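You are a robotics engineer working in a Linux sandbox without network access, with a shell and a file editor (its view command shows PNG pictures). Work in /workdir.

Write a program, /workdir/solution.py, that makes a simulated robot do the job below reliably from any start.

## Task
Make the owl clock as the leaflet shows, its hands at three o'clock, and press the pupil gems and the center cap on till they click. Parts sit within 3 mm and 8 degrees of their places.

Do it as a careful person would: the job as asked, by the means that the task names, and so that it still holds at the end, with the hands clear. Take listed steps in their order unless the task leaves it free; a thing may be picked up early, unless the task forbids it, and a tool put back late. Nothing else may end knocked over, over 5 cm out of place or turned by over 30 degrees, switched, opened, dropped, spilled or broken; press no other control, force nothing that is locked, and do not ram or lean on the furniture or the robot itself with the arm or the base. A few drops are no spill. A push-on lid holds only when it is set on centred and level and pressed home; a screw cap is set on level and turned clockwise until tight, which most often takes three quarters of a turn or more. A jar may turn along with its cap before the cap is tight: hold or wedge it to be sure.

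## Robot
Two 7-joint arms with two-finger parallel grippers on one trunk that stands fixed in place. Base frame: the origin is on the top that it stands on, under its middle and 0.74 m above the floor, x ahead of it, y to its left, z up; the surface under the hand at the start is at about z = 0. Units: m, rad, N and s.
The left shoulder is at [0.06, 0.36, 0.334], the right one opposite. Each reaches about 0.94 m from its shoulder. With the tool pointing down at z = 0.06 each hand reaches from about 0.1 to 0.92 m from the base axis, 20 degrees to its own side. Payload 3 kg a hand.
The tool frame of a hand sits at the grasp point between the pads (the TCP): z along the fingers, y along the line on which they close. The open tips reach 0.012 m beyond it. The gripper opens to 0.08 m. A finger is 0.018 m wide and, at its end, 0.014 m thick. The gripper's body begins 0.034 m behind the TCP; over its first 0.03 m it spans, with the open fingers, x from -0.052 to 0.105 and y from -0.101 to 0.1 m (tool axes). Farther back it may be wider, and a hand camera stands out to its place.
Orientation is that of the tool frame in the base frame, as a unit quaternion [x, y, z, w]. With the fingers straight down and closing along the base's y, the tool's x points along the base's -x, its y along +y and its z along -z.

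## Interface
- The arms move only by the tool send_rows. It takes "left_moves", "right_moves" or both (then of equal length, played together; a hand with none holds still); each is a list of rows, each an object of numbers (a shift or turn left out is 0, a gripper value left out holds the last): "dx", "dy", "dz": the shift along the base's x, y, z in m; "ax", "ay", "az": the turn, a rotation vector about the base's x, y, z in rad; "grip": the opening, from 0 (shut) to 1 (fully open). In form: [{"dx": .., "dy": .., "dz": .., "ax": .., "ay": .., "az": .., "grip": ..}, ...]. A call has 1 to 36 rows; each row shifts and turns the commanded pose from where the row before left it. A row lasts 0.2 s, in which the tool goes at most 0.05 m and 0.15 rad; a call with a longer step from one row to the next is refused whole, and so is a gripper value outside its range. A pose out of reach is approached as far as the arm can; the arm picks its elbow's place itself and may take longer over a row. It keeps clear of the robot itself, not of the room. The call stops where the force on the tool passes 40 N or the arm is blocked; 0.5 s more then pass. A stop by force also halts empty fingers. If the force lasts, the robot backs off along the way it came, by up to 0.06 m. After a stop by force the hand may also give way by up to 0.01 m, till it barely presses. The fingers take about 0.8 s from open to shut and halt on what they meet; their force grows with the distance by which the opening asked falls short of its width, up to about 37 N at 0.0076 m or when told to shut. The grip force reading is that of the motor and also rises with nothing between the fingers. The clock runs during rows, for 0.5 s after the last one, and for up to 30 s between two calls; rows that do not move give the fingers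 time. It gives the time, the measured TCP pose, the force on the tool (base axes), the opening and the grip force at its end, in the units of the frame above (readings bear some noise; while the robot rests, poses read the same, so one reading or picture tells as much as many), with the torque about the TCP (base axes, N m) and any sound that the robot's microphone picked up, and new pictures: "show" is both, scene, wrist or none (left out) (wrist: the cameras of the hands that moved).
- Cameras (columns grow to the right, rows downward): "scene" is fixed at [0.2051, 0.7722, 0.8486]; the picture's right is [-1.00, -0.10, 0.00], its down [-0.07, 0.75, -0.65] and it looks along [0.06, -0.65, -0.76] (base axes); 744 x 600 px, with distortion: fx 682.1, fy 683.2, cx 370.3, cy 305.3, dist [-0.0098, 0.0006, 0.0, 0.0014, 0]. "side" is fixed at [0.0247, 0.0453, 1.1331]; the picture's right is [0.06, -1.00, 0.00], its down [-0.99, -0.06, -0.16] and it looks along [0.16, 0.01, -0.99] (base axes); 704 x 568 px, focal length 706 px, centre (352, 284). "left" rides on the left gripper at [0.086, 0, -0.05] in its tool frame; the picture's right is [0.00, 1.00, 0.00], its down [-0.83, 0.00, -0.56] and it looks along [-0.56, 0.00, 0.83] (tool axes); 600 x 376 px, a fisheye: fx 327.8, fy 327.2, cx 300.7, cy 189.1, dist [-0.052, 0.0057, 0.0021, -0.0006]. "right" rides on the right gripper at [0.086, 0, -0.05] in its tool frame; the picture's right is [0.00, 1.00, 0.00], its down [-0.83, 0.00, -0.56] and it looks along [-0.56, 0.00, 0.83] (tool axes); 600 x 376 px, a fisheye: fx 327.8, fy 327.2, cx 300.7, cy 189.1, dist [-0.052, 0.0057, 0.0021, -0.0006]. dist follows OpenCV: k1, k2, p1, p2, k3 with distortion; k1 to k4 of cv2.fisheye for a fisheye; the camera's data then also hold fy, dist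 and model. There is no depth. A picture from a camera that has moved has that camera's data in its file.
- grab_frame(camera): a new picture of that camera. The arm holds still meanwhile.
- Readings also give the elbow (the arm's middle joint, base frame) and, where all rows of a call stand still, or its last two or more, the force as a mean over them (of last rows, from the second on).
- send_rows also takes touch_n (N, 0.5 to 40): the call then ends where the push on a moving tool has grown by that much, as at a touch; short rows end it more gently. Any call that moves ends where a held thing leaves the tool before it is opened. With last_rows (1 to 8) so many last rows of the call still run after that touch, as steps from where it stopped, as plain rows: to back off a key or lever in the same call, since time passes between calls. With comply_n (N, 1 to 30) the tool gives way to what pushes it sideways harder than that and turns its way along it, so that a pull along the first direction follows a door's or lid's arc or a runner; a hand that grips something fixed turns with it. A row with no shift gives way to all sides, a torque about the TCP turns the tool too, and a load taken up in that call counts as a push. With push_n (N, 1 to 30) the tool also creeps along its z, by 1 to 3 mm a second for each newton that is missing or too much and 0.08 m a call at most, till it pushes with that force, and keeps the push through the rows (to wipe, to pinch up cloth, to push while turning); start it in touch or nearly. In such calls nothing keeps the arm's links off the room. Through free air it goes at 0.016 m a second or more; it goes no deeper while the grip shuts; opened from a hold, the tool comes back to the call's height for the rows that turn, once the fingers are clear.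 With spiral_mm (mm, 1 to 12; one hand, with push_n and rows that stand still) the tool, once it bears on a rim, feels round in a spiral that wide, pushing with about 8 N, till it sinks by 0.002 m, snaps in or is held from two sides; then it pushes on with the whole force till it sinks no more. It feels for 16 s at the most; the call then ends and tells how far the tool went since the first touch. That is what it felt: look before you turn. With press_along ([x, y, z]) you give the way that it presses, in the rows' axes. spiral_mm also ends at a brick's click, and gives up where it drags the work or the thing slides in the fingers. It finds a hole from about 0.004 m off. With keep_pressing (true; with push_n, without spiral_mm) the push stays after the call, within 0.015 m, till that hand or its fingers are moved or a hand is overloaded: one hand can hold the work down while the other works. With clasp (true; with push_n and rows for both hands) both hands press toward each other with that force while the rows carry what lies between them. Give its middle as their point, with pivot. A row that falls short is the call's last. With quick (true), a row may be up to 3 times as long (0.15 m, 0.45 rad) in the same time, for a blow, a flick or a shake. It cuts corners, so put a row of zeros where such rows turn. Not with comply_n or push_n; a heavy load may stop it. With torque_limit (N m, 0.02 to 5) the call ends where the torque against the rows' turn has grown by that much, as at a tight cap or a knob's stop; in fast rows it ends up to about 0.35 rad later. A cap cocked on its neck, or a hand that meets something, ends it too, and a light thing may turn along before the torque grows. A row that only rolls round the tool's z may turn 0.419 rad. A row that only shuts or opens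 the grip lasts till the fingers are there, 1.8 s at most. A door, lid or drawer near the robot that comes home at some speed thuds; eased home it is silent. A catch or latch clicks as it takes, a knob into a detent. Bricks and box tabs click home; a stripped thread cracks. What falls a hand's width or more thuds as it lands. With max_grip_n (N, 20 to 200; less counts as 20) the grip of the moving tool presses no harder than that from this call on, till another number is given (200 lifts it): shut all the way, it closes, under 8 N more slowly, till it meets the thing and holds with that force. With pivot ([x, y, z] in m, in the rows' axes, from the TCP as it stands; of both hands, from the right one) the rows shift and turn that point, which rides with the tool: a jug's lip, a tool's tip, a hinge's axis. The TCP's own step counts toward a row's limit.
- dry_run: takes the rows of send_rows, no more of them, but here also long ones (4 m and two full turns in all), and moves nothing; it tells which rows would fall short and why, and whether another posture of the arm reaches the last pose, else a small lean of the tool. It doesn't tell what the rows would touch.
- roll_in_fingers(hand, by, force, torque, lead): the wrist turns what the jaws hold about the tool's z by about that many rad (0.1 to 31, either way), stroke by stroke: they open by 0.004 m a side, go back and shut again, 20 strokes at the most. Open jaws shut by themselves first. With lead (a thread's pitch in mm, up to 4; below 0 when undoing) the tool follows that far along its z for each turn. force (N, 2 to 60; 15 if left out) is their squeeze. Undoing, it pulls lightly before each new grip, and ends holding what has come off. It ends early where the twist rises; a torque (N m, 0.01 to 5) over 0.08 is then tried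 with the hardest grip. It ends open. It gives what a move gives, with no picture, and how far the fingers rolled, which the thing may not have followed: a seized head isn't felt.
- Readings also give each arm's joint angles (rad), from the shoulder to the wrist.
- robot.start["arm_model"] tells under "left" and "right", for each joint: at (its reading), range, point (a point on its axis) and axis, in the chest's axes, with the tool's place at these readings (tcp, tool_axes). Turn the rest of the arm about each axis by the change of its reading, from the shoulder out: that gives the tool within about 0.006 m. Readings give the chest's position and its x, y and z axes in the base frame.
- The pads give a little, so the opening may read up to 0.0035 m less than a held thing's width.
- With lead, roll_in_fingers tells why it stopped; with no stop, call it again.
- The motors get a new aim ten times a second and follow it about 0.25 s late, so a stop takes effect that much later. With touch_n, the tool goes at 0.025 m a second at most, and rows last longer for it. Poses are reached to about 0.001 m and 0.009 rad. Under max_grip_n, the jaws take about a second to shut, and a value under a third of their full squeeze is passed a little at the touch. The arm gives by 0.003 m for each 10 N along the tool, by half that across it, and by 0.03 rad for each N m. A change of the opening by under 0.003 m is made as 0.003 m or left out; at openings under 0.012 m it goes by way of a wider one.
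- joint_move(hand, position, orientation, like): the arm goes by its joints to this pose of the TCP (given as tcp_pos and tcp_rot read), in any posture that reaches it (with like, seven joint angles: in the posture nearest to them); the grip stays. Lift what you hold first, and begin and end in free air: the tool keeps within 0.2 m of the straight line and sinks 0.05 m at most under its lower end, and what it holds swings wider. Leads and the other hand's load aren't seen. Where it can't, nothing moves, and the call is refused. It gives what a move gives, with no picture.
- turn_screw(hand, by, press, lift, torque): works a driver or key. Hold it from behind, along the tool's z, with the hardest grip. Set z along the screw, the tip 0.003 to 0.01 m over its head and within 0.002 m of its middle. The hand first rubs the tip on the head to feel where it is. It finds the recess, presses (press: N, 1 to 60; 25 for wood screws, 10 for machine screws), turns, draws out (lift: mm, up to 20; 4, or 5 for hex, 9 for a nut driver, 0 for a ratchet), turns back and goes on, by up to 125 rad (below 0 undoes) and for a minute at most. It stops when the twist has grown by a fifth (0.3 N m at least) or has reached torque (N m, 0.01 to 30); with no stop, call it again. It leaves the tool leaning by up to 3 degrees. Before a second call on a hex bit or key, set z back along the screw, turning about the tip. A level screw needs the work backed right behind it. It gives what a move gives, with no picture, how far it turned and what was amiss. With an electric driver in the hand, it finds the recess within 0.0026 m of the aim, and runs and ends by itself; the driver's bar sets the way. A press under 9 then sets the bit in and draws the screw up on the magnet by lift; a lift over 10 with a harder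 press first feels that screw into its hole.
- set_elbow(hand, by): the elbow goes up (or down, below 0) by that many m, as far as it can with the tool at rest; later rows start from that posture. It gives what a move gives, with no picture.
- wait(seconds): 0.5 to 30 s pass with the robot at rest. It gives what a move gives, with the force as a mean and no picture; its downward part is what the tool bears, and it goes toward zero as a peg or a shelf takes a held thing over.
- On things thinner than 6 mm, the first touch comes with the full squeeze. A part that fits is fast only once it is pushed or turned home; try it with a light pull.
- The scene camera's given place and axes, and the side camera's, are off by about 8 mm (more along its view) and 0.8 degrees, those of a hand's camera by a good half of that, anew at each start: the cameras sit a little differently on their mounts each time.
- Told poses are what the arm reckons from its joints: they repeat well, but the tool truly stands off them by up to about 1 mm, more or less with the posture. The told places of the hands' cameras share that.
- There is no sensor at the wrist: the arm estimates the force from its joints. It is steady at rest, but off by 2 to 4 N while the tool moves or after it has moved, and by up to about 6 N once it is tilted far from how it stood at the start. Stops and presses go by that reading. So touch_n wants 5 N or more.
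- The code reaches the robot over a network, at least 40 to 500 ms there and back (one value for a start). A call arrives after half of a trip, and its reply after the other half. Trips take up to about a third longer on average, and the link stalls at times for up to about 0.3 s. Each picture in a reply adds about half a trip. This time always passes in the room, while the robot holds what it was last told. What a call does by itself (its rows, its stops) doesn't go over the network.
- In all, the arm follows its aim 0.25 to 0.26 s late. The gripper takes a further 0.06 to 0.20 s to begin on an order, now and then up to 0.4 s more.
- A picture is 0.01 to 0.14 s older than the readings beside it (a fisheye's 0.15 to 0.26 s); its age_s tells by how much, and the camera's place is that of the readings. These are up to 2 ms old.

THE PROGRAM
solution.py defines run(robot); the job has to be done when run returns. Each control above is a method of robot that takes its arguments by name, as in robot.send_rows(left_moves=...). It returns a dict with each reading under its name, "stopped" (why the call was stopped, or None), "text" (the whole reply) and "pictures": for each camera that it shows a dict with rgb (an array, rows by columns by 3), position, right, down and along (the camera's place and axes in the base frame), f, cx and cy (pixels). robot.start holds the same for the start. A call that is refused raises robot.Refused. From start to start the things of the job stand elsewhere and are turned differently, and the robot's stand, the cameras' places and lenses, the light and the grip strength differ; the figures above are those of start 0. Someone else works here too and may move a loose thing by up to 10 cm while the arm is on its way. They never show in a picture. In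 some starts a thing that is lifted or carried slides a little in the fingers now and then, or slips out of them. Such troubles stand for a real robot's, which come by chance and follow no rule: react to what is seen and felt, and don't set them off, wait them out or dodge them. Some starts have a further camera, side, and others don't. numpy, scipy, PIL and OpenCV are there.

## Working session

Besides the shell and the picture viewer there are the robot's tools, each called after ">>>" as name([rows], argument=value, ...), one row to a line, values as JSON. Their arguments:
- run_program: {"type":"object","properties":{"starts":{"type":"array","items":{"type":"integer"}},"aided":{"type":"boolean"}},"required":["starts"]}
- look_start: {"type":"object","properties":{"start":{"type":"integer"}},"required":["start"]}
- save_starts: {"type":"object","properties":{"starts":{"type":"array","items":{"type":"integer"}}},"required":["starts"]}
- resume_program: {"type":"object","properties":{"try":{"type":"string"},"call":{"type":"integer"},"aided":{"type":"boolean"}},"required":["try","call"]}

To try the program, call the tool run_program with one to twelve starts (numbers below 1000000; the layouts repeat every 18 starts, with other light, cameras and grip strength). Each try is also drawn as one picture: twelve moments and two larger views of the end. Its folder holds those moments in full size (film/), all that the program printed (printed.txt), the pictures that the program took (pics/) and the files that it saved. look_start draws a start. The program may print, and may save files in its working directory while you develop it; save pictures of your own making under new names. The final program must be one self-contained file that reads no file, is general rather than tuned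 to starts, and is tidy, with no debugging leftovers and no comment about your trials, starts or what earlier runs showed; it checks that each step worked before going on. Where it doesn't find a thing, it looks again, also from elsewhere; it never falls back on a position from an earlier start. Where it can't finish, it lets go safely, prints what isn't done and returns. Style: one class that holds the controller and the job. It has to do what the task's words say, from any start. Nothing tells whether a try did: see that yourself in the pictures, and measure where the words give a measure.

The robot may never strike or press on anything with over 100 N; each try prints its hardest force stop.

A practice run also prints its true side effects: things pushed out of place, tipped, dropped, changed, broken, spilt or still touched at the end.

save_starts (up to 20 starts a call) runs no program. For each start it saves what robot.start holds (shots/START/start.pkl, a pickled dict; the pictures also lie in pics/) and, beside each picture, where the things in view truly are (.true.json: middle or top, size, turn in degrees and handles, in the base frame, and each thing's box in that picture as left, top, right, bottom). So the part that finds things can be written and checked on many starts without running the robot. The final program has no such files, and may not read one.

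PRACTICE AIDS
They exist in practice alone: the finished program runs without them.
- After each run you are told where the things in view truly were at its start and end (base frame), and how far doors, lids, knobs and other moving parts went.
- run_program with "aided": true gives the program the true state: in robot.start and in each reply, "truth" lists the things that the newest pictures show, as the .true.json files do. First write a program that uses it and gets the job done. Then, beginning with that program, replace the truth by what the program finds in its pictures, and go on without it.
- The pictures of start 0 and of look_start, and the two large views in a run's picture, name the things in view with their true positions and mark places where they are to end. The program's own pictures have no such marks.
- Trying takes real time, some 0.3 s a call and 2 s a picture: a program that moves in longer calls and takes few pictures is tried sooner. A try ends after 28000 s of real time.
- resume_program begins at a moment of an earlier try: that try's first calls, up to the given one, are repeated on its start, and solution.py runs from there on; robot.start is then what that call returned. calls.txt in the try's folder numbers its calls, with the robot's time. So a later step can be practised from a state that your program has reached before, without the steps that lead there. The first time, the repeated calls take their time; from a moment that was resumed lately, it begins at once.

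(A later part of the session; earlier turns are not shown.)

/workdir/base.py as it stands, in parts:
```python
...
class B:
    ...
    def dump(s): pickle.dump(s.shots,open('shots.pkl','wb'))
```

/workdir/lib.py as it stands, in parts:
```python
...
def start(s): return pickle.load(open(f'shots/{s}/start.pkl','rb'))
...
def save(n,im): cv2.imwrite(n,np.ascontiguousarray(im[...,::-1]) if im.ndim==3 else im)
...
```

>>> run_program(starts=[1], aided=true)

```text
start 1: the program ran to its end; ended at 265 s after 178 calls; force stops 32, the hardest at 76 N; side effects: none; picture: runs/005_start1/film.png
truly, at the start (base frame, m): owl clock body middle [0.325, -0.02, 0.036], turned -90.0 degrees; owl wing middle [0.297, 0.234, 0.014], turned 104.0 degrees; yellow eye disc middle [0.4, -0.195, 0.014], turned -90.0 degrees; owl foot middle [0.127, 0.018, 0.005], turned 95.0 degrees; owl wing middle [0.379, -0.282, 0.014], turned -105.0 degrees; teal eye disc middle [0.4, 0.155, 0.014], turned -90.0 degrees; owl foot middle [0.188, 0.272, 0.014], turned -166.0 degrees; owl beak middle [0.319, -0.17, 0.014], turned -70.0 degrees; hour hand middle [0.153, -0.195, 0.006], turned 85.0 degrees; minute hand middle [0.254, -0.289, 0.014], turned -172.0 degrees; pupil gem middle [0.31, 0.125, 0.016], turned -90.0 degrees; pupil gem middle [0.273, 0.148, 0.016], turned 120.0 degrees; center cap middle [0.348, -0.212, 0.016], turned -173.0 degrees; owl clock leaflet middle [0.595, -0.02, 0.133], turned -90.0 degrees; beige project board middle [0.325, -0.02, 0.005], turned -90.0 degrees
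truly, at the end (base frame, m): owl clock body middle [0.325, -0.02, 0.036], turned -90.0 degrees; owl wing middle [0.297, 0.234, 0.014], turned 104.0 degrees; yellow eye disc middle [0.4, -0.195, 0.014], turned -90.0 degrees; owl foot middle [0.127, 0.018, 0.005], turned 95.0 degrees; owl wing middle [0.379, -0.282, 0.014], turned -105.0 degrees; teal eye disc middle [0.4, 0.155, 0.014], turned -90.0 degrees; owl foot middle [0.188, 0.272, 0.014], turned -166.0 degrees; owl beak middle [0.319, -0.17, 0.014], turned -70.0 degrees; hour hand middle [0.153, -0.195, 0.006], turned 85.0 degrees; minute hand middle [0.254, -0.289, 0.014], turned -172.0 degrees; pupil gem middle [0.31, 0.125, 0.016], turned -90.0 degrees; pupil gem middle [0.273, 0.148, 0.016], turned 120.0 degrees; center cap middle [0.348, -0.212, 0.016], turned -173.0 degrees; beige project board middle [0.325, -0.02, 0.005], turned -90.0 degrees
23 -3.27] True dq 0.01 None 2.2
77 dial right 0.03 [0.79 0.03 0.1  2.45 0.23 0.97 0.43] True dq 0.25 None 1.8
80 dial right 0.03 [ 0.88  0.11  0.09  2.6  -0.03  0.53 -0.01] True dq 0.02 None 0.6
85 dial right 0.06 [0.79 0.06 0.17 2.72 0.25 0.33 1.72] True dq 0.02 None 1.0
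90 dial right 0.05 [ 0.92  0.02  0.14  2.54 -0.35  0.79 -0.67] True dq 0.15 None 1.2
94 minute hand right 0.01 [ 0.44  0.01 -0.03  2.79 -0.06  0.94 -0.04] True dq 0.01 None 0.6
113 minute hand left 1.12 [ 0.9   0.88  0.43  1.46 -0.23  1.03  0.85] True dq 0.02 None 6.8
118 owl wing left 0.07 [ 1.06  0.85  0.07  1.36 -0.05  1.04  0.13] True dq 0.01 None 1.3
123 owl wing left 0.08 [ 1.04  0.83  0.09  1.47 -0.09  0.85 -0.84] True dq 0.03 None 1.7
129 center cap left 0.06 [1.1  0.61 0.   1.77 0.01 0.86 0.09] True dq 0.02 None 1.6
134 center cap left 0.06 [ 1.01  0.62  0.1   1.85 -0.09  0.68 -0.84] True dq 0.02 None 1.2
141 yellow eye disc left 0.05 [ 0.89  0.65  0.13  1.73 -0.04  0.85  0.53] True dq 0.01 None 2.2
146 yellow eye disc left 0.05 [ 0.93  0.65  0.1   1.8  -0.09  0.7  -0.42] True dq 0.02 None 1.3
153 hour hand left 0.09 [0.85 0.52 0.45 2.08 0.17 0.7  1.12] True dq 0.01 None 1.7
163 hour hand left 0.43 [ 1.01  0.44  0.32  2.34 -0.44  0.21 -2.98] True dq 0.08 None 2.6
172 owl beak left 0.05 [ 0.96  0.5   0.16  1.99 -0.1   0.76  0.18] True dq 0.01 None 2.3
177 owl beak left 0.05 [ 1.04  0.5   0.08  2.06 -0.07  0.58 -0.84] True dq 0.01 None 1.3
184 owl foot left 0.05 [1.02 0.33 0.25 2.34 0.09 1.06 0.21] True dq 0.02 None 1.8
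193 owl foot left 1.94 [ 1.22  0.06  0.15  2.88 -0.04  0.21 -1.49] True dq 0.05 None 2.8
200 pupil gem left 0.02 [0.67 0.1  0.05 2.6  0.1  0.79 0.13] True dq 0.01 None 2.2
204 pupil gem left 0.03 [ 0.71  0.06  0.09  2.75 -0.28  0.5  -0.44] True dq 0.01 None 1.3
210 pupil gem left 0.02 [ 0.69 -0.    0.04  2.74  0.12  0.75  0.14] True dq 0.04 None 1.5
215 pupil gem left 0.41 [ 0.78 -0.03  0.06  2.88 -0.28  0.46 -0.41] True dq 0.09 None 1.5
220 teal eye disc left 0.01 [0.51 0.08 0.03 2.67 0.   0.49 0.04] True dq 0.02 None 1.3
225 teal eye disc left 0.02 [ 0.53  0.12  0.02  2.73 -0.01  0.3  -0.95] True dq 0.01 None 1.2
231 owl wing left 0.01 [ 0.4   0.15  0.09  2.59 -0.02  1.01  0.01] True dq 0.03 None 1.5
237 owl wing left 0.92 [-0.09 -0.11  0.57  2.99  0.58  0.43  0.43] True dq 0.04 None 1.5
242 owl foot left 0.63 [ 0.54 -0.1   0.02  2.94  0.04  0.9   0.02] True dq 0.03 None 1.5
264 owl foot right 2.17 [ 1.17  0.56  0.18  2.05 -0.09  0.35 -3.38] True dq 0.01 None 6.4
```

```bash
cd /workdir; head -22 runs/005_start1/printed.txt | cut -c1-260; head -12 runs/005_start1/calls.txt | cut -c1-200
```

```text
8 survey left 1.03 [ 0.88 -0.02  0.02  2.05  0.17  1.53  0.36] True dq 0.06 None 1.7
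12 survey left 0.02 [ 0.47 -0.52 -0.    2.54 -0.01  1.57 -0.03] True dq 0.00 None 1.1
20 survey left 0.55 [ 2.34 -0.38 -1.    2.66 -0.7   0.32 -2.79] True dq 0.04 None 2.7
30 dial left 0.03 [0.77 0.11 0.18 2.34 0.23 0.98 0.49] True dq 0.04 None 2.5
35 dial left 0.07 [0.93 0.13 0.07 2.62 0.23 0.36 1.79] True dq 0.01 None 1.3
41 dial left 0.03 [ 0.85  0.19  0.17  2.49 -0.06  0.57  0.06] True dq 0.03 None 1.3
46 dial left 0.05 [ 1.02  0.11  0.08  2.42 -0.33  0.83 -0.64] True dq 0.08 None 1.1
57 survey right 1.02 [ 0.76 -0.11  0.09  2.16  0.16  1.53  0.3 ] False dq 0.66 stopped (right hand): the force on the tool passed its limit at 40 N (the readings are from after the stop); the commanded pose is now the measured one 3.5
58 survey right 1.04 [ 0.73 -0.18  0.06  2.25  0.33  1.41  0.68] False dq 0.62 stopped (right hand): the force on the tool passed its limit at 40 N (the readings are from after the stop); the commanded pose is now the measured one 0.4
58 survey NO VIEW 2
59 survey right 0.02 [ 0.37 -0.58  0.    2.58 -0.05  1.58 -0.12] False dq 0.61 stopped (right hand): the force on the tool passed its limit at 40 N (the readings are from after the stop); the commanded pose is now the measured one 0.4
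61 survey right 0.02 [ 0.24 -0.59  0.01  2.59  0.12  1.58  0.23] True dq 0.01 None 0.9
69 survey right 2.24 [ 1.72 -0.25 -0.3   2.7  -0.02  0.23 -3.27] True dq 0.01 None 2.2
77 dial right 0.03 [0.79 0.03 0.1  2.45 0.23 0.97 0.43] True dq 0.25 None 1.8
80 dial right 0.03 [ 0.88  0.11  0.09  2.6  -0.03  0.53 -0.01] True dq 0.02 None 0.6
85 dial right 0.06 [0.79 0.06 0.17 2.72 0.25 0.33 1.72] True dq 0.02 None 1.0
90 dial right 0.05 [ 0.92  0.02  0.14  2.54 -0.35  0.79 -0.67] True dq 0.15 None 1.2
94 minute hand right 0.01 [ 0.44  0.01 -0.03  2.79 -0.06  0.94 -0.04] True dq 0.01 None 0.6
113 minute hand left 1.12 [ 0.9   0.88  0.43  1.46 -0.23  1.03  0.85] True dq 0.02 None 6.8
118 owl wing left 0.07 [ 1.06  0.85  0.07  1.36 -0.05  1.04  0.13] True dq 0.01 None 1.3
123 owl wing left 0.08 [ 1.04  0.83  0.09  1.47 -0.09  0.85 -0.84] True dq 0.03 None 1.7
129 center cap left 0.06 [1.1  0.61 0.   1.77 0.01 0.86 0.09] True dq 0.02 None 1.6
1 2.2 s send_rows
2 3.5 s send_rows
3 5.5 s joint_move
4 7.5 s joint_move
5 8.8 s wait
6 9.0 s grab_frame
7 10.3 s joint_move
8 12.2 s joint_move
9 13.4 s wait
10 13.6 s grab_frame
11 14.9 s joint_move
12 17.7 s joint_move
```

View /workdir/runs/005_start1/film.png

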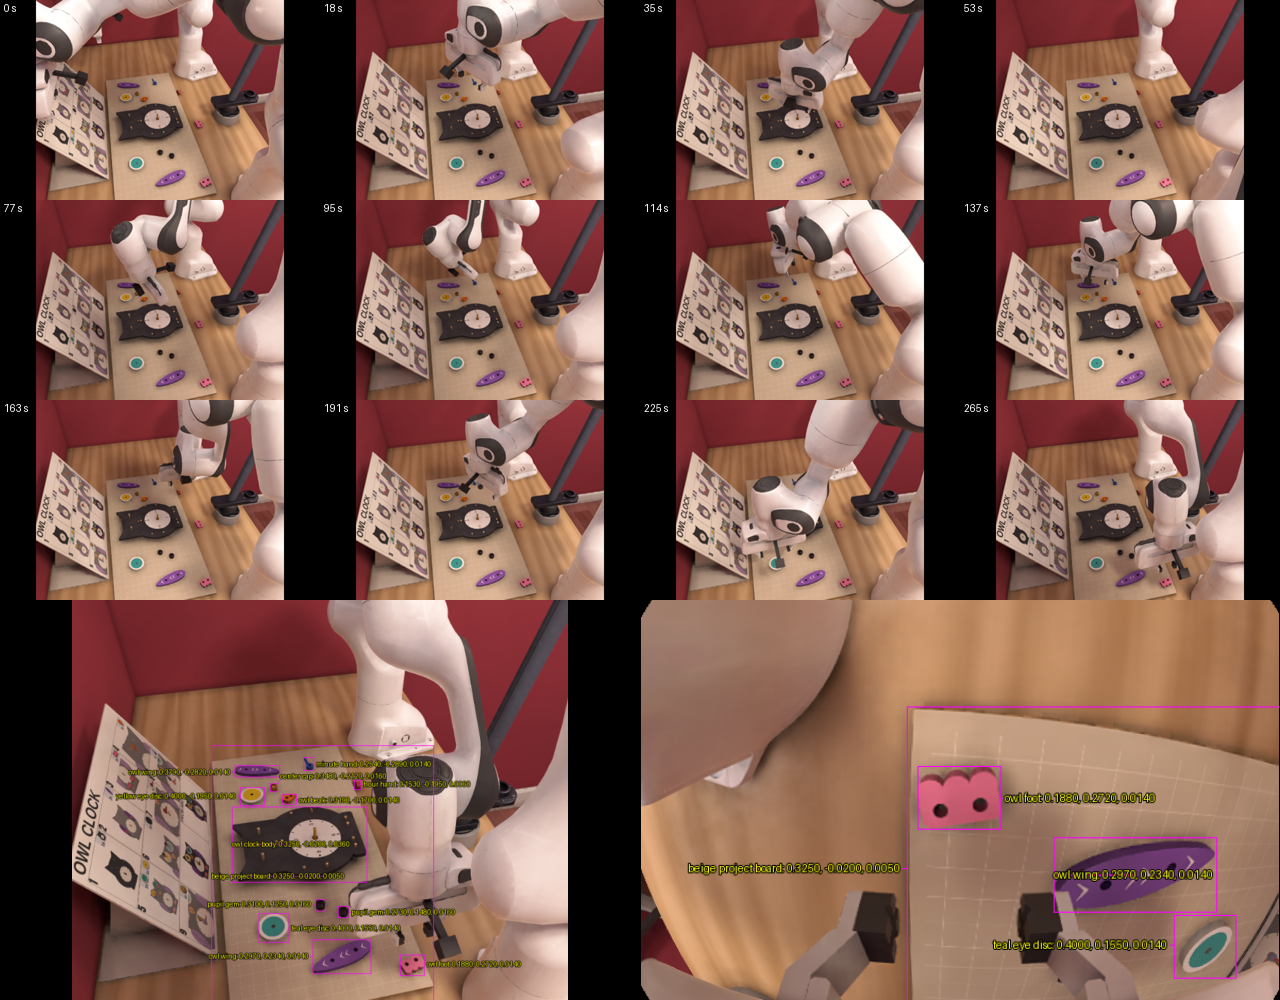

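```bash
cd /workdir; grep -n "" runs/005_start1/calls.txt | sed -n 33,44p | cut -c1-150; cat > /tmp/g2.py <<'E'
import pickle,time
LEAFLET_FOOT=0.495; ROOM_DEPTH=0.68
def run(robot):
    for k in ('right_tcp_pos','right_tcp_rot','right_ft_force','right_wrist_torque','right_joint angles','left_joint angles','stopped'): print(k,robot.start[k])
    shots=[]
    for c in ('left','right'): shots.append(robot.grab_frame(camera=c)['pictures'][c])
    r=robot.send_rows(right_moves=[{'dx':-0.02,'dz':-0.02}]*9); print(r['stopped'],r['right_tcp_pos'])
    for i in range(2):
        r=robot.send_rows(right_moves=[{'ay':-0.1,'dx':-0.003}]*5); print(r['stopped'],r['right_tcp_pos'])
        shots.append(robot.grab_frame(camera='right')['pictures']['right'])
    r=robot.send_rows(right_moves=[{'dy':0.03,'dz':-0.01}]*8); print(r['stopped'],r['right_tcp_pos'])
    shots.append(robot.grab_frame(camera='right')['pictures']['right'])
    r=robot.send_rows(right_moves=[{'az':-0.1}]*8); print(r['stopped'],r['right_tcp_pos'])
    shots.append(robot.grab_frame(camera='right')['pictures']['right'])
    pickle.dump(shots,open('shots.pkl','wb'))
E
cp /tmp/g2.py solution.py
```

```text
33:33 50.7 s joint_move
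34:34 53.1 s joint_move
35:35 55.7 s joint_move
36:36 56.8 s joint_move
37:37 57.9 s joint_move
38:38 59.0 s joint_move
39:39 61.0 s joint_move
40:40 62.2 s wait
41:41 62.4 s grab_frame
42:42 65.8 s joint_move
43:43 69.2 s joint_move
44:44 70.4 s wait
```

>>> resume_program(try="runs/005_start1", call=36)

```text
start 1: the program ran to its end; ended at 72 s after 11 calls; force stops 8, the hardest at 76 N; side effects: pressed on wallx- with the arm or base; picture: runs/006_start1/film.png
truly, at the start (base frame, m): owl clock body middle [0.325, -0.02, 0.036], turned -90.0 degrees; owl wing middle [0.297, 0.234, 0.014], turned 104.0 degrees; yellow eye disc middle [0.4, -0.195, 0.014], turned -90.0 degrees; owl foot middle [0.127, 0.018, 0.005], turned 95.0 degrees; owl wing middle [0.379, -0.282, 0.014], turned -105.0 degrees; teal eye disc middle [0.4, 0.155, 0.014], turned -90.0 degrees; owl foot middle [0.188, 0.272, 0.014], turned -166.0 degrees; owl beak middle [0.319, -0.17, 0.014], turned -70.0 degrees; hour hand middle [0.153, -0.195, 0.006], turned 85.0 degrees; minute hand middle [0.254, -0.289, 0.014], turned -172.0 degrees; pupil gem middle [0.31, 0.125, 0.016], turned -90.0 degrees; pupil gem middle [0.273, 0.148, 0.016], turned 120.0 degrees; center cap middle [0.348, -0.212, 0.016], turned -173.0 degrees; owl clock leaflet middle [0.595, -0.02, 0.133], turned -90.0 degrees; beige project board middle [0.325, -0.02, 0.005], turned -90.0 degrees
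truly, at the end (base frame, m): owl clock body middle [0.325, -0.02, 0.036], turned -90.0 degrees; owl wing middle [0.297, 0.234, 0.014], turned 104.0 degrees; yellow eye disc middle [0.4, -0.195, 0.014], turned -90.0 degrees; owl foot middle [0.127, 0.018, 0.005], turned 95.0 degrees; owl wing middle [0.379, -0.282, 0.014], turned -105.0 degrees; teal eye disc middle [0.4, 0.155, 0.014], turned -90.0 degrees; owl foot middle [0.188, 0.272, 0.014], turned -166.0 degrees; owl beak middle [0.319, -0.17, 0.014], turned -70.0 degrees; hour hand middle [0.153, -0.195, 0.006], turned 85.0 degrees; minute hand middle [0.254, -0.289, 0.014], turned -172.0 degrees; pupil gem middle [0.31, 0.125, 0.016], turned -90.0 degrees; pupil gem middle [0.273, 0.148, 0.016], turned 120.0 degrees; center cap middle [0.348, -0.212, 0.016], turned -173.0 degrees; beige project board middle [0.325, -0.02, 0.005], turned -90.0 degrees; owl clock leaflet middle [0.595, -0.02, 0.133], turned -90.0 degrees
right_tcp_pos [0.5098, -0.2768, 0.6326]
right_tcp_rot [-0.023, 0.944, 0.006, 0.329]
right_ft_force [1.6, -0.3, -1.6]
right_wrist_torque [0.19, -0.04, -0.05]
right_joint angles [0.103, -0.628, 0.079, 2.145, -0.049, 0.962, 0.148]
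left_joint angles [-1.445, -0.304, -0.035, 1.304, -0.033, 0.899, 0.021]
stopped stopped (right hand): the force on the tool passed its limit at 40 N (the readings are from after the stop); the commanded pose is now the measured one
None [0.3296, -0.2772, 0.4515]
stopped in row 4 (right hand): the arm was blocked (forearm on something outside); the commanded pose is now the measured one [0.3219, -0.2767, 0.4496]
stopped in row 2 (right hand): the arm was blocked (forearm on something outside); the commanded pose is now the measured one [0.3221, -0.2778, 0.4497]
None [0.3221, -0.0375, 0.3698]
None [0.3218, -0.0379, 0.3702]
```

```bash
cd /workdir; python3 -c "
from lib import *
S=pickle.load(open('runs/006_start1/shots.pkl','rb'))
for s in S: print(s['position'],s['along'])
ims=[s['rgb'][::-1,::-1] for s in S]
f=sorted(__import__('glob').glob('runs/006_start1/film/*'))
print(f)
save('/tmp/v/a.png',np.vstack([np.hstack(ims[:3]),np.hstack(ims[3:6])]))
"; cat runs/006_start1/calls.txt | tail -12
```

```text
[0.0906 0.7712 0.8876] [0.0654 0.9618 0.2659]
[ 0.4115 -0.2811  0.6179] [ 0.9523  0.0428 -0.3022]
[ 0.2296 -0.281   0.4123] [ 0.9969  0.0344 -0.0718]
[ 0.2301 -0.282   0.4124] [ 0.9971  0.0301 -0.0707]
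[ 0.23   -0.0418  0.3322] [ 0.9971  0.0306 -0.0704]
[0.2548 0.0262 0.3327] [ 0.7131 -0.6975 -0.0712]
['runs/006_start1/film/00_0s.png', 'runs/006_start1/film/01_6s.png', 'runs/006_start1/film/02_12s.png', 'runs/006_start1/film/03_23s.png', 'runs/006_start1/film/04_30s.png', 'runs/006_start1/film/05_35s.png', 'runs/006_start1/film/06_41s.png', 'runs/006_start1/film/07_47s.png', 'runs/006_start1/film/08_53s.png', 'runs/006_start1/film/09_66s.png', 'runs/006_start1/film/10_72s.png', 'runs/006_start1/film/11_72s.png']
36 56.8 s joint_move
37 57.0 s grab_frame
38 57.3 s grab_frame
39 60.0 s send_rows
40 63.8 s send_rows
41 64.0 s grab_frame
42 66.1 s send_rows
43 66.3 s grab_frame
44 68.9 s send_rows
45 69.1 s grab_frame
46 71.5 s send_rows
47 71.7 s grab_frame
```

View /tmp/v/a.png

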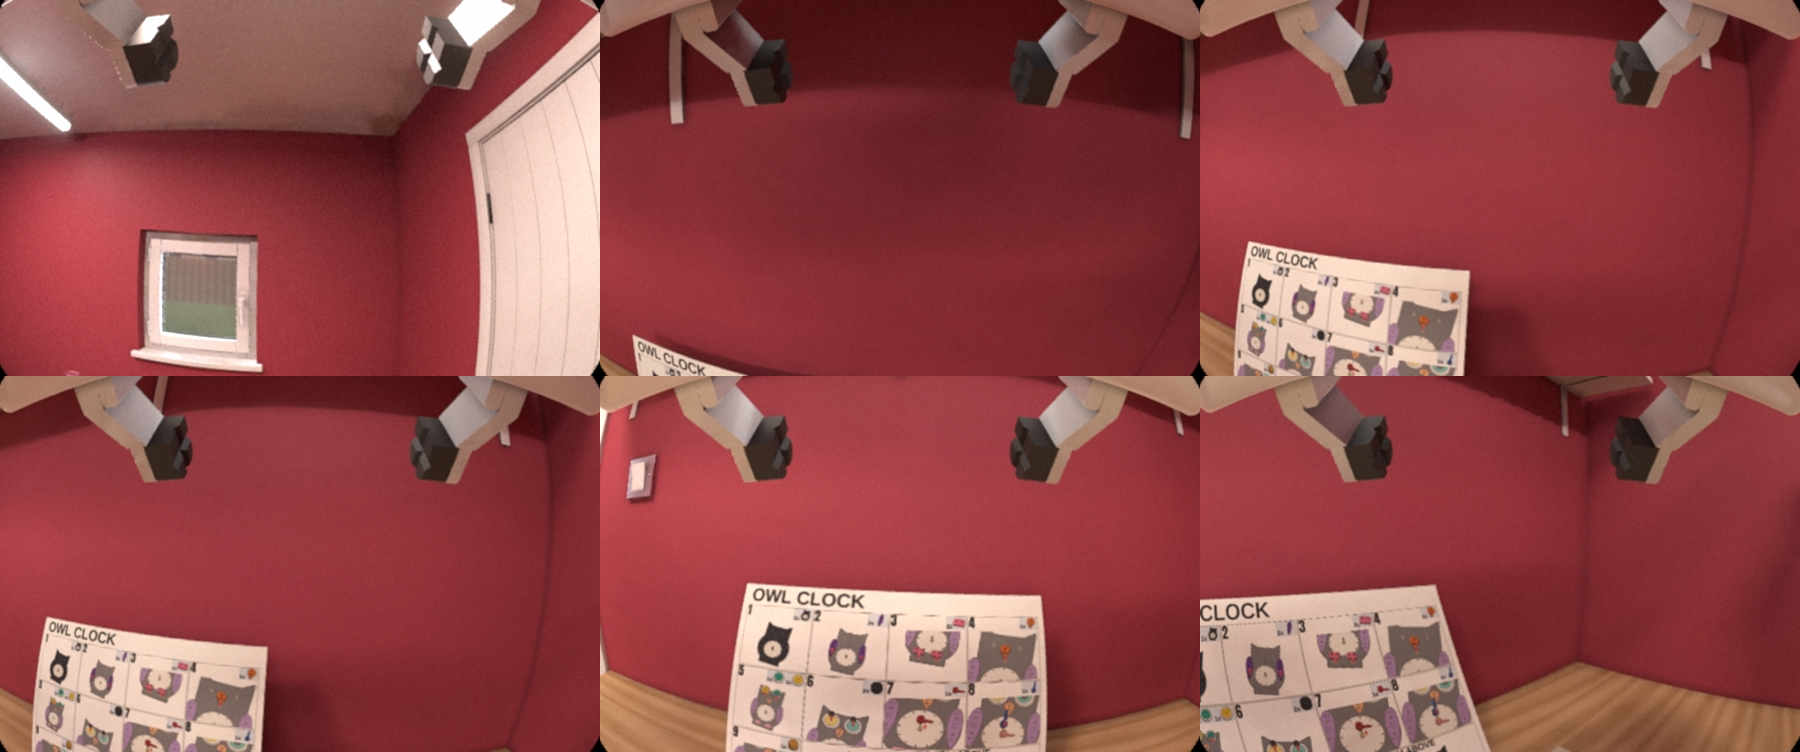

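```bash
cd /workdir; ls; wc -l src/*.py; ls runs
```

```text
base.py
kin.py
lib.py
pics
runs
shots
solution.py
src
start0
   19 src/10_head.py
   15 src/30_class.py
   34 src/40_geom.py
  136 src/50_arm.py
  103 src/60_move.py
  307 total
002_start0
003_start5
004_start5
005_start1
006_start1
```

```bash
cd /workdir; cat src/10_head.py src/30_class.py src/40_geom.py src/50_arm.py
```

```text
"""Builds the owl clock of the leaflet, part by part, with two arms and their hand cameras."""
from types import SimpleNamespace as Record

import cv2
import numpy as np
from scipy.optimize import least_squares
from scipy.sparse.csgraph import shortest_path
from scipy.spatial.transform import Rotation

MM = 0.001
UP = np.array([0.0, 0.0, 1.0])
HANDS = ("left", "right")

# The robot: tool axes with the fingers down, and the hand camera in the tool frame.
DOWN = np.diag([-1.0, 1.0, -1.0])
LENS = np.array([0.086, 0.0, -0.05])
GAZE = np.array([-0.562, 0.0, 0.827])
FULL_OPENING = 0.08
TRAVEL_HEIGHT = 0.10


class OwlClock:
    """Moves the arms, reads the pictures and does the job."""

    def __init__(self, robot):
        self.robot = robot
        self.state = robot.start
        self.random = np.random.default_rng(0)
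        self.arms = {hand: self.arm_model(hand) for hand in HANDS}
        self.aim = {hand: self.tool(hand) for hand in HANDS}
        self.mount = {hand: np.zeros(6) for hand in HANDS}
        self.active = None
        self.owl = None
        self.leaflet = (-1.0, 1.0)

    # ------------------------------------------------------------------ poses

    @staticmethod
    def pose(place=(0, 0, 0), axes=np.eye(3)):
        """The 4 x 4 pose with this origin and these axes."""
        pose = np.eye(4)
        pose[:3, :3], pose[:3, 3] = axes, place
        return pose

    @staticmethod
    def turn(x=0.0, y=0.0, z=0.0):
        return Rotation.from_rotvec([x, y, z]).as_matrix()

    @staticmethod
    def placed(pose, points):
        return np.asarray(points) @ pose[:3, :3].T + pose[:3, 3]

    @staticmethod
    def heading(pose):
        return np.arctan2(pose[1, 0], pose[0, 0])

    @staticmethod
    def lean(pose):
        return np.arccos(np.clip(pose[2, 2], -1, 1))

    def moved(self, pose, shift, turn=(0, 0, 0)):
        """The pose shifted along, and turned on the spot about, the base's axes."""
        return self.pose(pose[:3, 3] + shift, self.turn(*turn) @ pose[:3, :3])

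    @staticmethod
    def offset(start, end):
        """The shift and the turn, in base axes, that lead from one pose to another."""
        return np.r_[end[:3, 3] - start[:3, 3], Rotation.from_matrix(end[:3, :3] @ start[:3, :3].T).as_rotvec()]

    # ------------------------------------------------------------------ the arms' geometry

    @staticmethod
    def balls(start, end, count, radius):
        return [(*centre, radius) for centre in np.linspace(start, end, count)]

    @staticmethod
    def other(hand):
        return HANDS[hand == "left"]

    def arm_model(self, hand):
        """Joint axes of an arm, and balls that cover its links."""
        told = self.robot.start["arm_model"][hand]
        chest = np.array(self.robot.start["chest position"])
        point, axis = np.array(told["point"]) + chest, np.array(told["axis"])
        axis /= np.linalg.norm(axis, axis=1)[:, None]
        tool = self.pose(told["tcp"] + chest, Rotation.from_matrix(np.array(told["tool_axes"]).T).as_matrix())
        shoulder, upper, elbow, wrist = point[1:5]
        fore = axis[4] * np.sign(axis[4] @ (wrist - elbow))
        x, y = shoulder[:2]

        def on_tool(start, end, count, radius):
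            return self.balls(*self.placed(tool, [start, end]), count, radius)

        links = {
            0: self.balls(shoulder - 0.065 * axis[1], shoulder + 0.065 * axis[1], 3, 0.06),
            2: self.balls(0.7 * shoulder + 0.3 * upper, upper, 4, 0.06)
            + self.balls(elbow - 0.055 * axis[3], elbow + 0.055 * axis[3], 3, 0.058),
            4: self.balls(wrist - 0.35 * fore, wrist - 0.2 * fore, 3, 0.06)
            + self.balls(wrist - 0.13 * fore, wrist, 3, 0.045),
            5: self.balls(wrist - 0.07 * axis[5], wrist + 0.07 * axis[5], 3, 0.05)
            + on_tool((0, 0, -0.215), (0, 0, -0.215), 1, 0.055),
            6: on_tool((0, 0, -0.17), (0, 0, -0.125), 2, 0.048) + on_tool((0, -0.07, -0.068), (0, 0.07, -0.068), 5, 0.036)
            + on_tool((0.055, 0, -0.11), (0.092, 0, -0.06), 3, 0.024),
        }
        base = (self.balls((x, y, 0.1), (x, y, 0.27), 4, 0.06) + self.balls((x, y, 0.02), (x - 0.08, y, 0.06), 2, 0.078)
                + self.balls((x - 0.11, y - 0.05, 0), (x - 0.11, y + 0.05, 0), 2, 0.045))
        return Record(point=point, axis=axis, tool=tool, rest=np.array(told["at"]), range=np.array(told["range"]),
                      balls=np.vstack(list(links.values())), base=np.array(base),
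                      link=np.concatenate([[joint] * len(balls) for joint, balls in links.items()]))

    def link_poses(self, hand, angles):
        """How far each link has moved from its start, for many postures at once: turns and shifts."""
        arm = self.arms[hand]
        turn, shift, turns, shifts = np.tile(np.eye(3), (len(angles), 1, 1)), np.zeros((len(angles), 3)), [], []
        for joint in range(7):
            own = Rotation.from_rotvec((angles[:, joint] - arm.rest[joint])[:, None] * arm.axis[joint]).as_matrix()
            shift = shift + np.einsum("nij,nj->ni", turn, arm.point[joint] - own @ arm.point[joint])
            turn = turn @ own
            turns.append(turn)
            shifts.append(shift)
        return np.stack(turns, 1), np.stack(shifts, 1)

    def tool_at(self, hand, angles):
        turns, shifts = self.link_poses(hand, angles[None])
        return self.pose(shifts[0, 6], turns[0, 6]) @ self.arms[hand].tool

    def solve(self, hand, poses, angles, steps=40):
        """Joint angles for many tool poses, by damped steps from the given ones, and which of them arrive."""
        arm = self.arms[hand]
        low, high = arm.range[:, 0] + 0.05, arm.range[:, 1] - 0.05
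        for _ in range(steps):
            turns, shifts = self.link_poses(hand, angles)
            tip = turns[:, 6] @ arm.tool[:3, 3] + shifts[:, 6]
            twist = Rotation.from_matrix(poses[:, :3, :3] @ (turns[:, 6] @ arm.tool[:3, :3]).transpose(0, 2, 1))
            error = np.c_[poses[:, :3, 3] - tip, 0.3 * twist.as_rotvec()]
            axes = np.einsum("nkij,kj->nki", turns, arm.axis)
            levers = tip[:, None] - np.einsum("nkij,kj->nki", turns, arm.point) - shifts
            slope = np.concatenate([np.cross(axes, levers), 0.3 * axes], 2)
            pull = np.einsum("nki,ni->nk", slope, error)
            slope *= ~((angles <= low) & (pull < 0) | (angles >= high) & (pull > 0))[..., None]
            step = (slope @ np.linalg.solve(slope.transpose(0, 2, 1) @ slope + 3e-4 * np.eye(6), error[..., None]))[..., 0]
            angles = np.clip(angles + step / np.maximum(1, 2 * np.abs(step).max(1))[:, None], low, high)
        return angles, np.linalg.norm(error, axis=1) < MM

    def covering(self, hand, angles):
        """The balls that cover an arm (x, y, z, radius), for many postures."""
        arm = self.arms[hand]
        turns, shifts = self.link_poses(hand, angles)
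        centres = np.einsum("nkij,kj->nki", turns[:, arm.link], arm.balls[:, :3]) + shifts[:, arm.link]
        return np.concatenate([centres, np.tile(arm.balls[:, 3:], (len(angles), 1, 1))], 2)

    def clearance(self, hand, angles, idle=None, floor=-0.03):
        """The arm's distance from the robot, the leaflet, the walls and the level `floor`, for many postures."""
        def gap(these, those):
            apart = np.linalg.norm(these[:, :, None, :3] - those[..., None, :, :3], axis=-1)
            return (apart - these[:, :, None, 3] - those[..., None, :, 3]).min((1, 2))

        arm, partner = self.arms[hand], self.other(hand)
        balls = self.covering(hand, angles).astype(np.float32)
        idle = self.joints(partner) if idle is None else idle
        mast = (self.balls((0, 0, 0.025), (0, 0, 0.025), 1, 0.05) + self.balls((0.05, 0, 0.088), (-0.08, 0, 0.088), 5, 0.028)
                + self.balls((0, 0, 0.12), (-0.13, 0, 0.83), 16, 0.026) + self.balls((-0.13, -0.08, 0.88), (-0.13, 0.08, 0.88), 3, 0.07))
        around = np.vstack([mast, self.arms[partner].base, self.covering(partner, idle[None])[0]]).astype(np.float32)
        x, y, z, radius = balls.transpose(2, 0, 1)
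        leaflet = np.maximum(0.808 * (LEAFLET_FOOT - x) + 0.589 * z, np.maximum(self.leaflet[0] - y, y - self.leaflet[1]))
        walls = np.minimum(np.minimum(ROOM_DEPTH - x, y - self.wall), np.maximum(0.46 - x, 0.68 - z))
        room = np.minimum(np.minimum(leaflet, walls) + 0.02, z - floor) - radius
        return np.min([gap(balls[:, arm.link > 0], around), gap(balls[:, arm.link >= 4], arm.base),
                       gap(balls[:, arm.link >= 5], balls[:, arm.link <= 2]), room[:, arm.link > 0].min(1)], 0)

    def rest_posture(self, hand):
        """The arm drawn up and turned away from the work, as far as the wall lets it."""
        for away in (-1.5, -0.7, 0.0):
            angles = np.array([away, -0.3, 0.0, 1.3, 0.0, 0.9, 0.0])
            balls = self.covering(hand, angles[None])[0]
            if (balls[:, 1] - balls[:, 3]).min() > self.wall + 0.05:
                break
        return angles

    def strain(self, hand, angles):
        """How awkward postures are: twisted, near a joint's end, or near something."""
        arm = self.arms[hand]
        spare = np.minimum(angles - arm.range[:, 0], arm.range[:, 1] - angles)
        room = self.clearance(hand, angles, self.rest_posture(self.other(hand)))
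        cost = (angles ** 2 @ [0.03, 0.05, 0.2, 0, 0.15, 0, 0.01] + 4 * np.maximum(0.25 - spare, 0).sum(1)
                + 70 * np.maximum(0.055 - room, 0))
        return np.where(room > 0.018, cost, np.inf)

    def postures(self, hand, poses, seeds=8):
        """The easiest posture for each tool pose, and its strain: infinite where there is none."""
        arm, count = self.arms[hand], len(poses)
        poses = np.repeat(poses, seeds, 0)
        side = arm.axis[0, 2]
        bearing = np.arctan2(*(poses[:, :3, 3] - arm.point[0]).T[1::-1])
        roll = side * (bearing - np.arctan2(-poses[:, 0, 1], poses[:, 1, 1]))
        start = np.tile([0.0, 0.2, 0.0, 2.4, 0.0, 0.5, 0.0], (len(poses), 1))
        start[:, 0], start[:, 6] = side * bearing, (roll + 1.25 * np.pi) % (2 * np.pi) - 1.25 * np.pi
        spread = np.tile(np.linspace(0, 1.3, seeds), count)[:, None] * [0.8, 0.4, 1, 0.2, 1.6, 0.4, 1.6]
        angles, arrived = self.solve(hand, poses, np.clip(start + spread * self.random.normal(size=start.shape), *arm.range.T))
        cost = np.full(len(poses), np.inf)
        if arrived.any():
            cost[arrived] = self.strain(hand, angles[arrived])
        best = cost.reshape(count, seeds).argmin(1) + seeds * np.arange(count)
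        return angles[best], cost[best]
```

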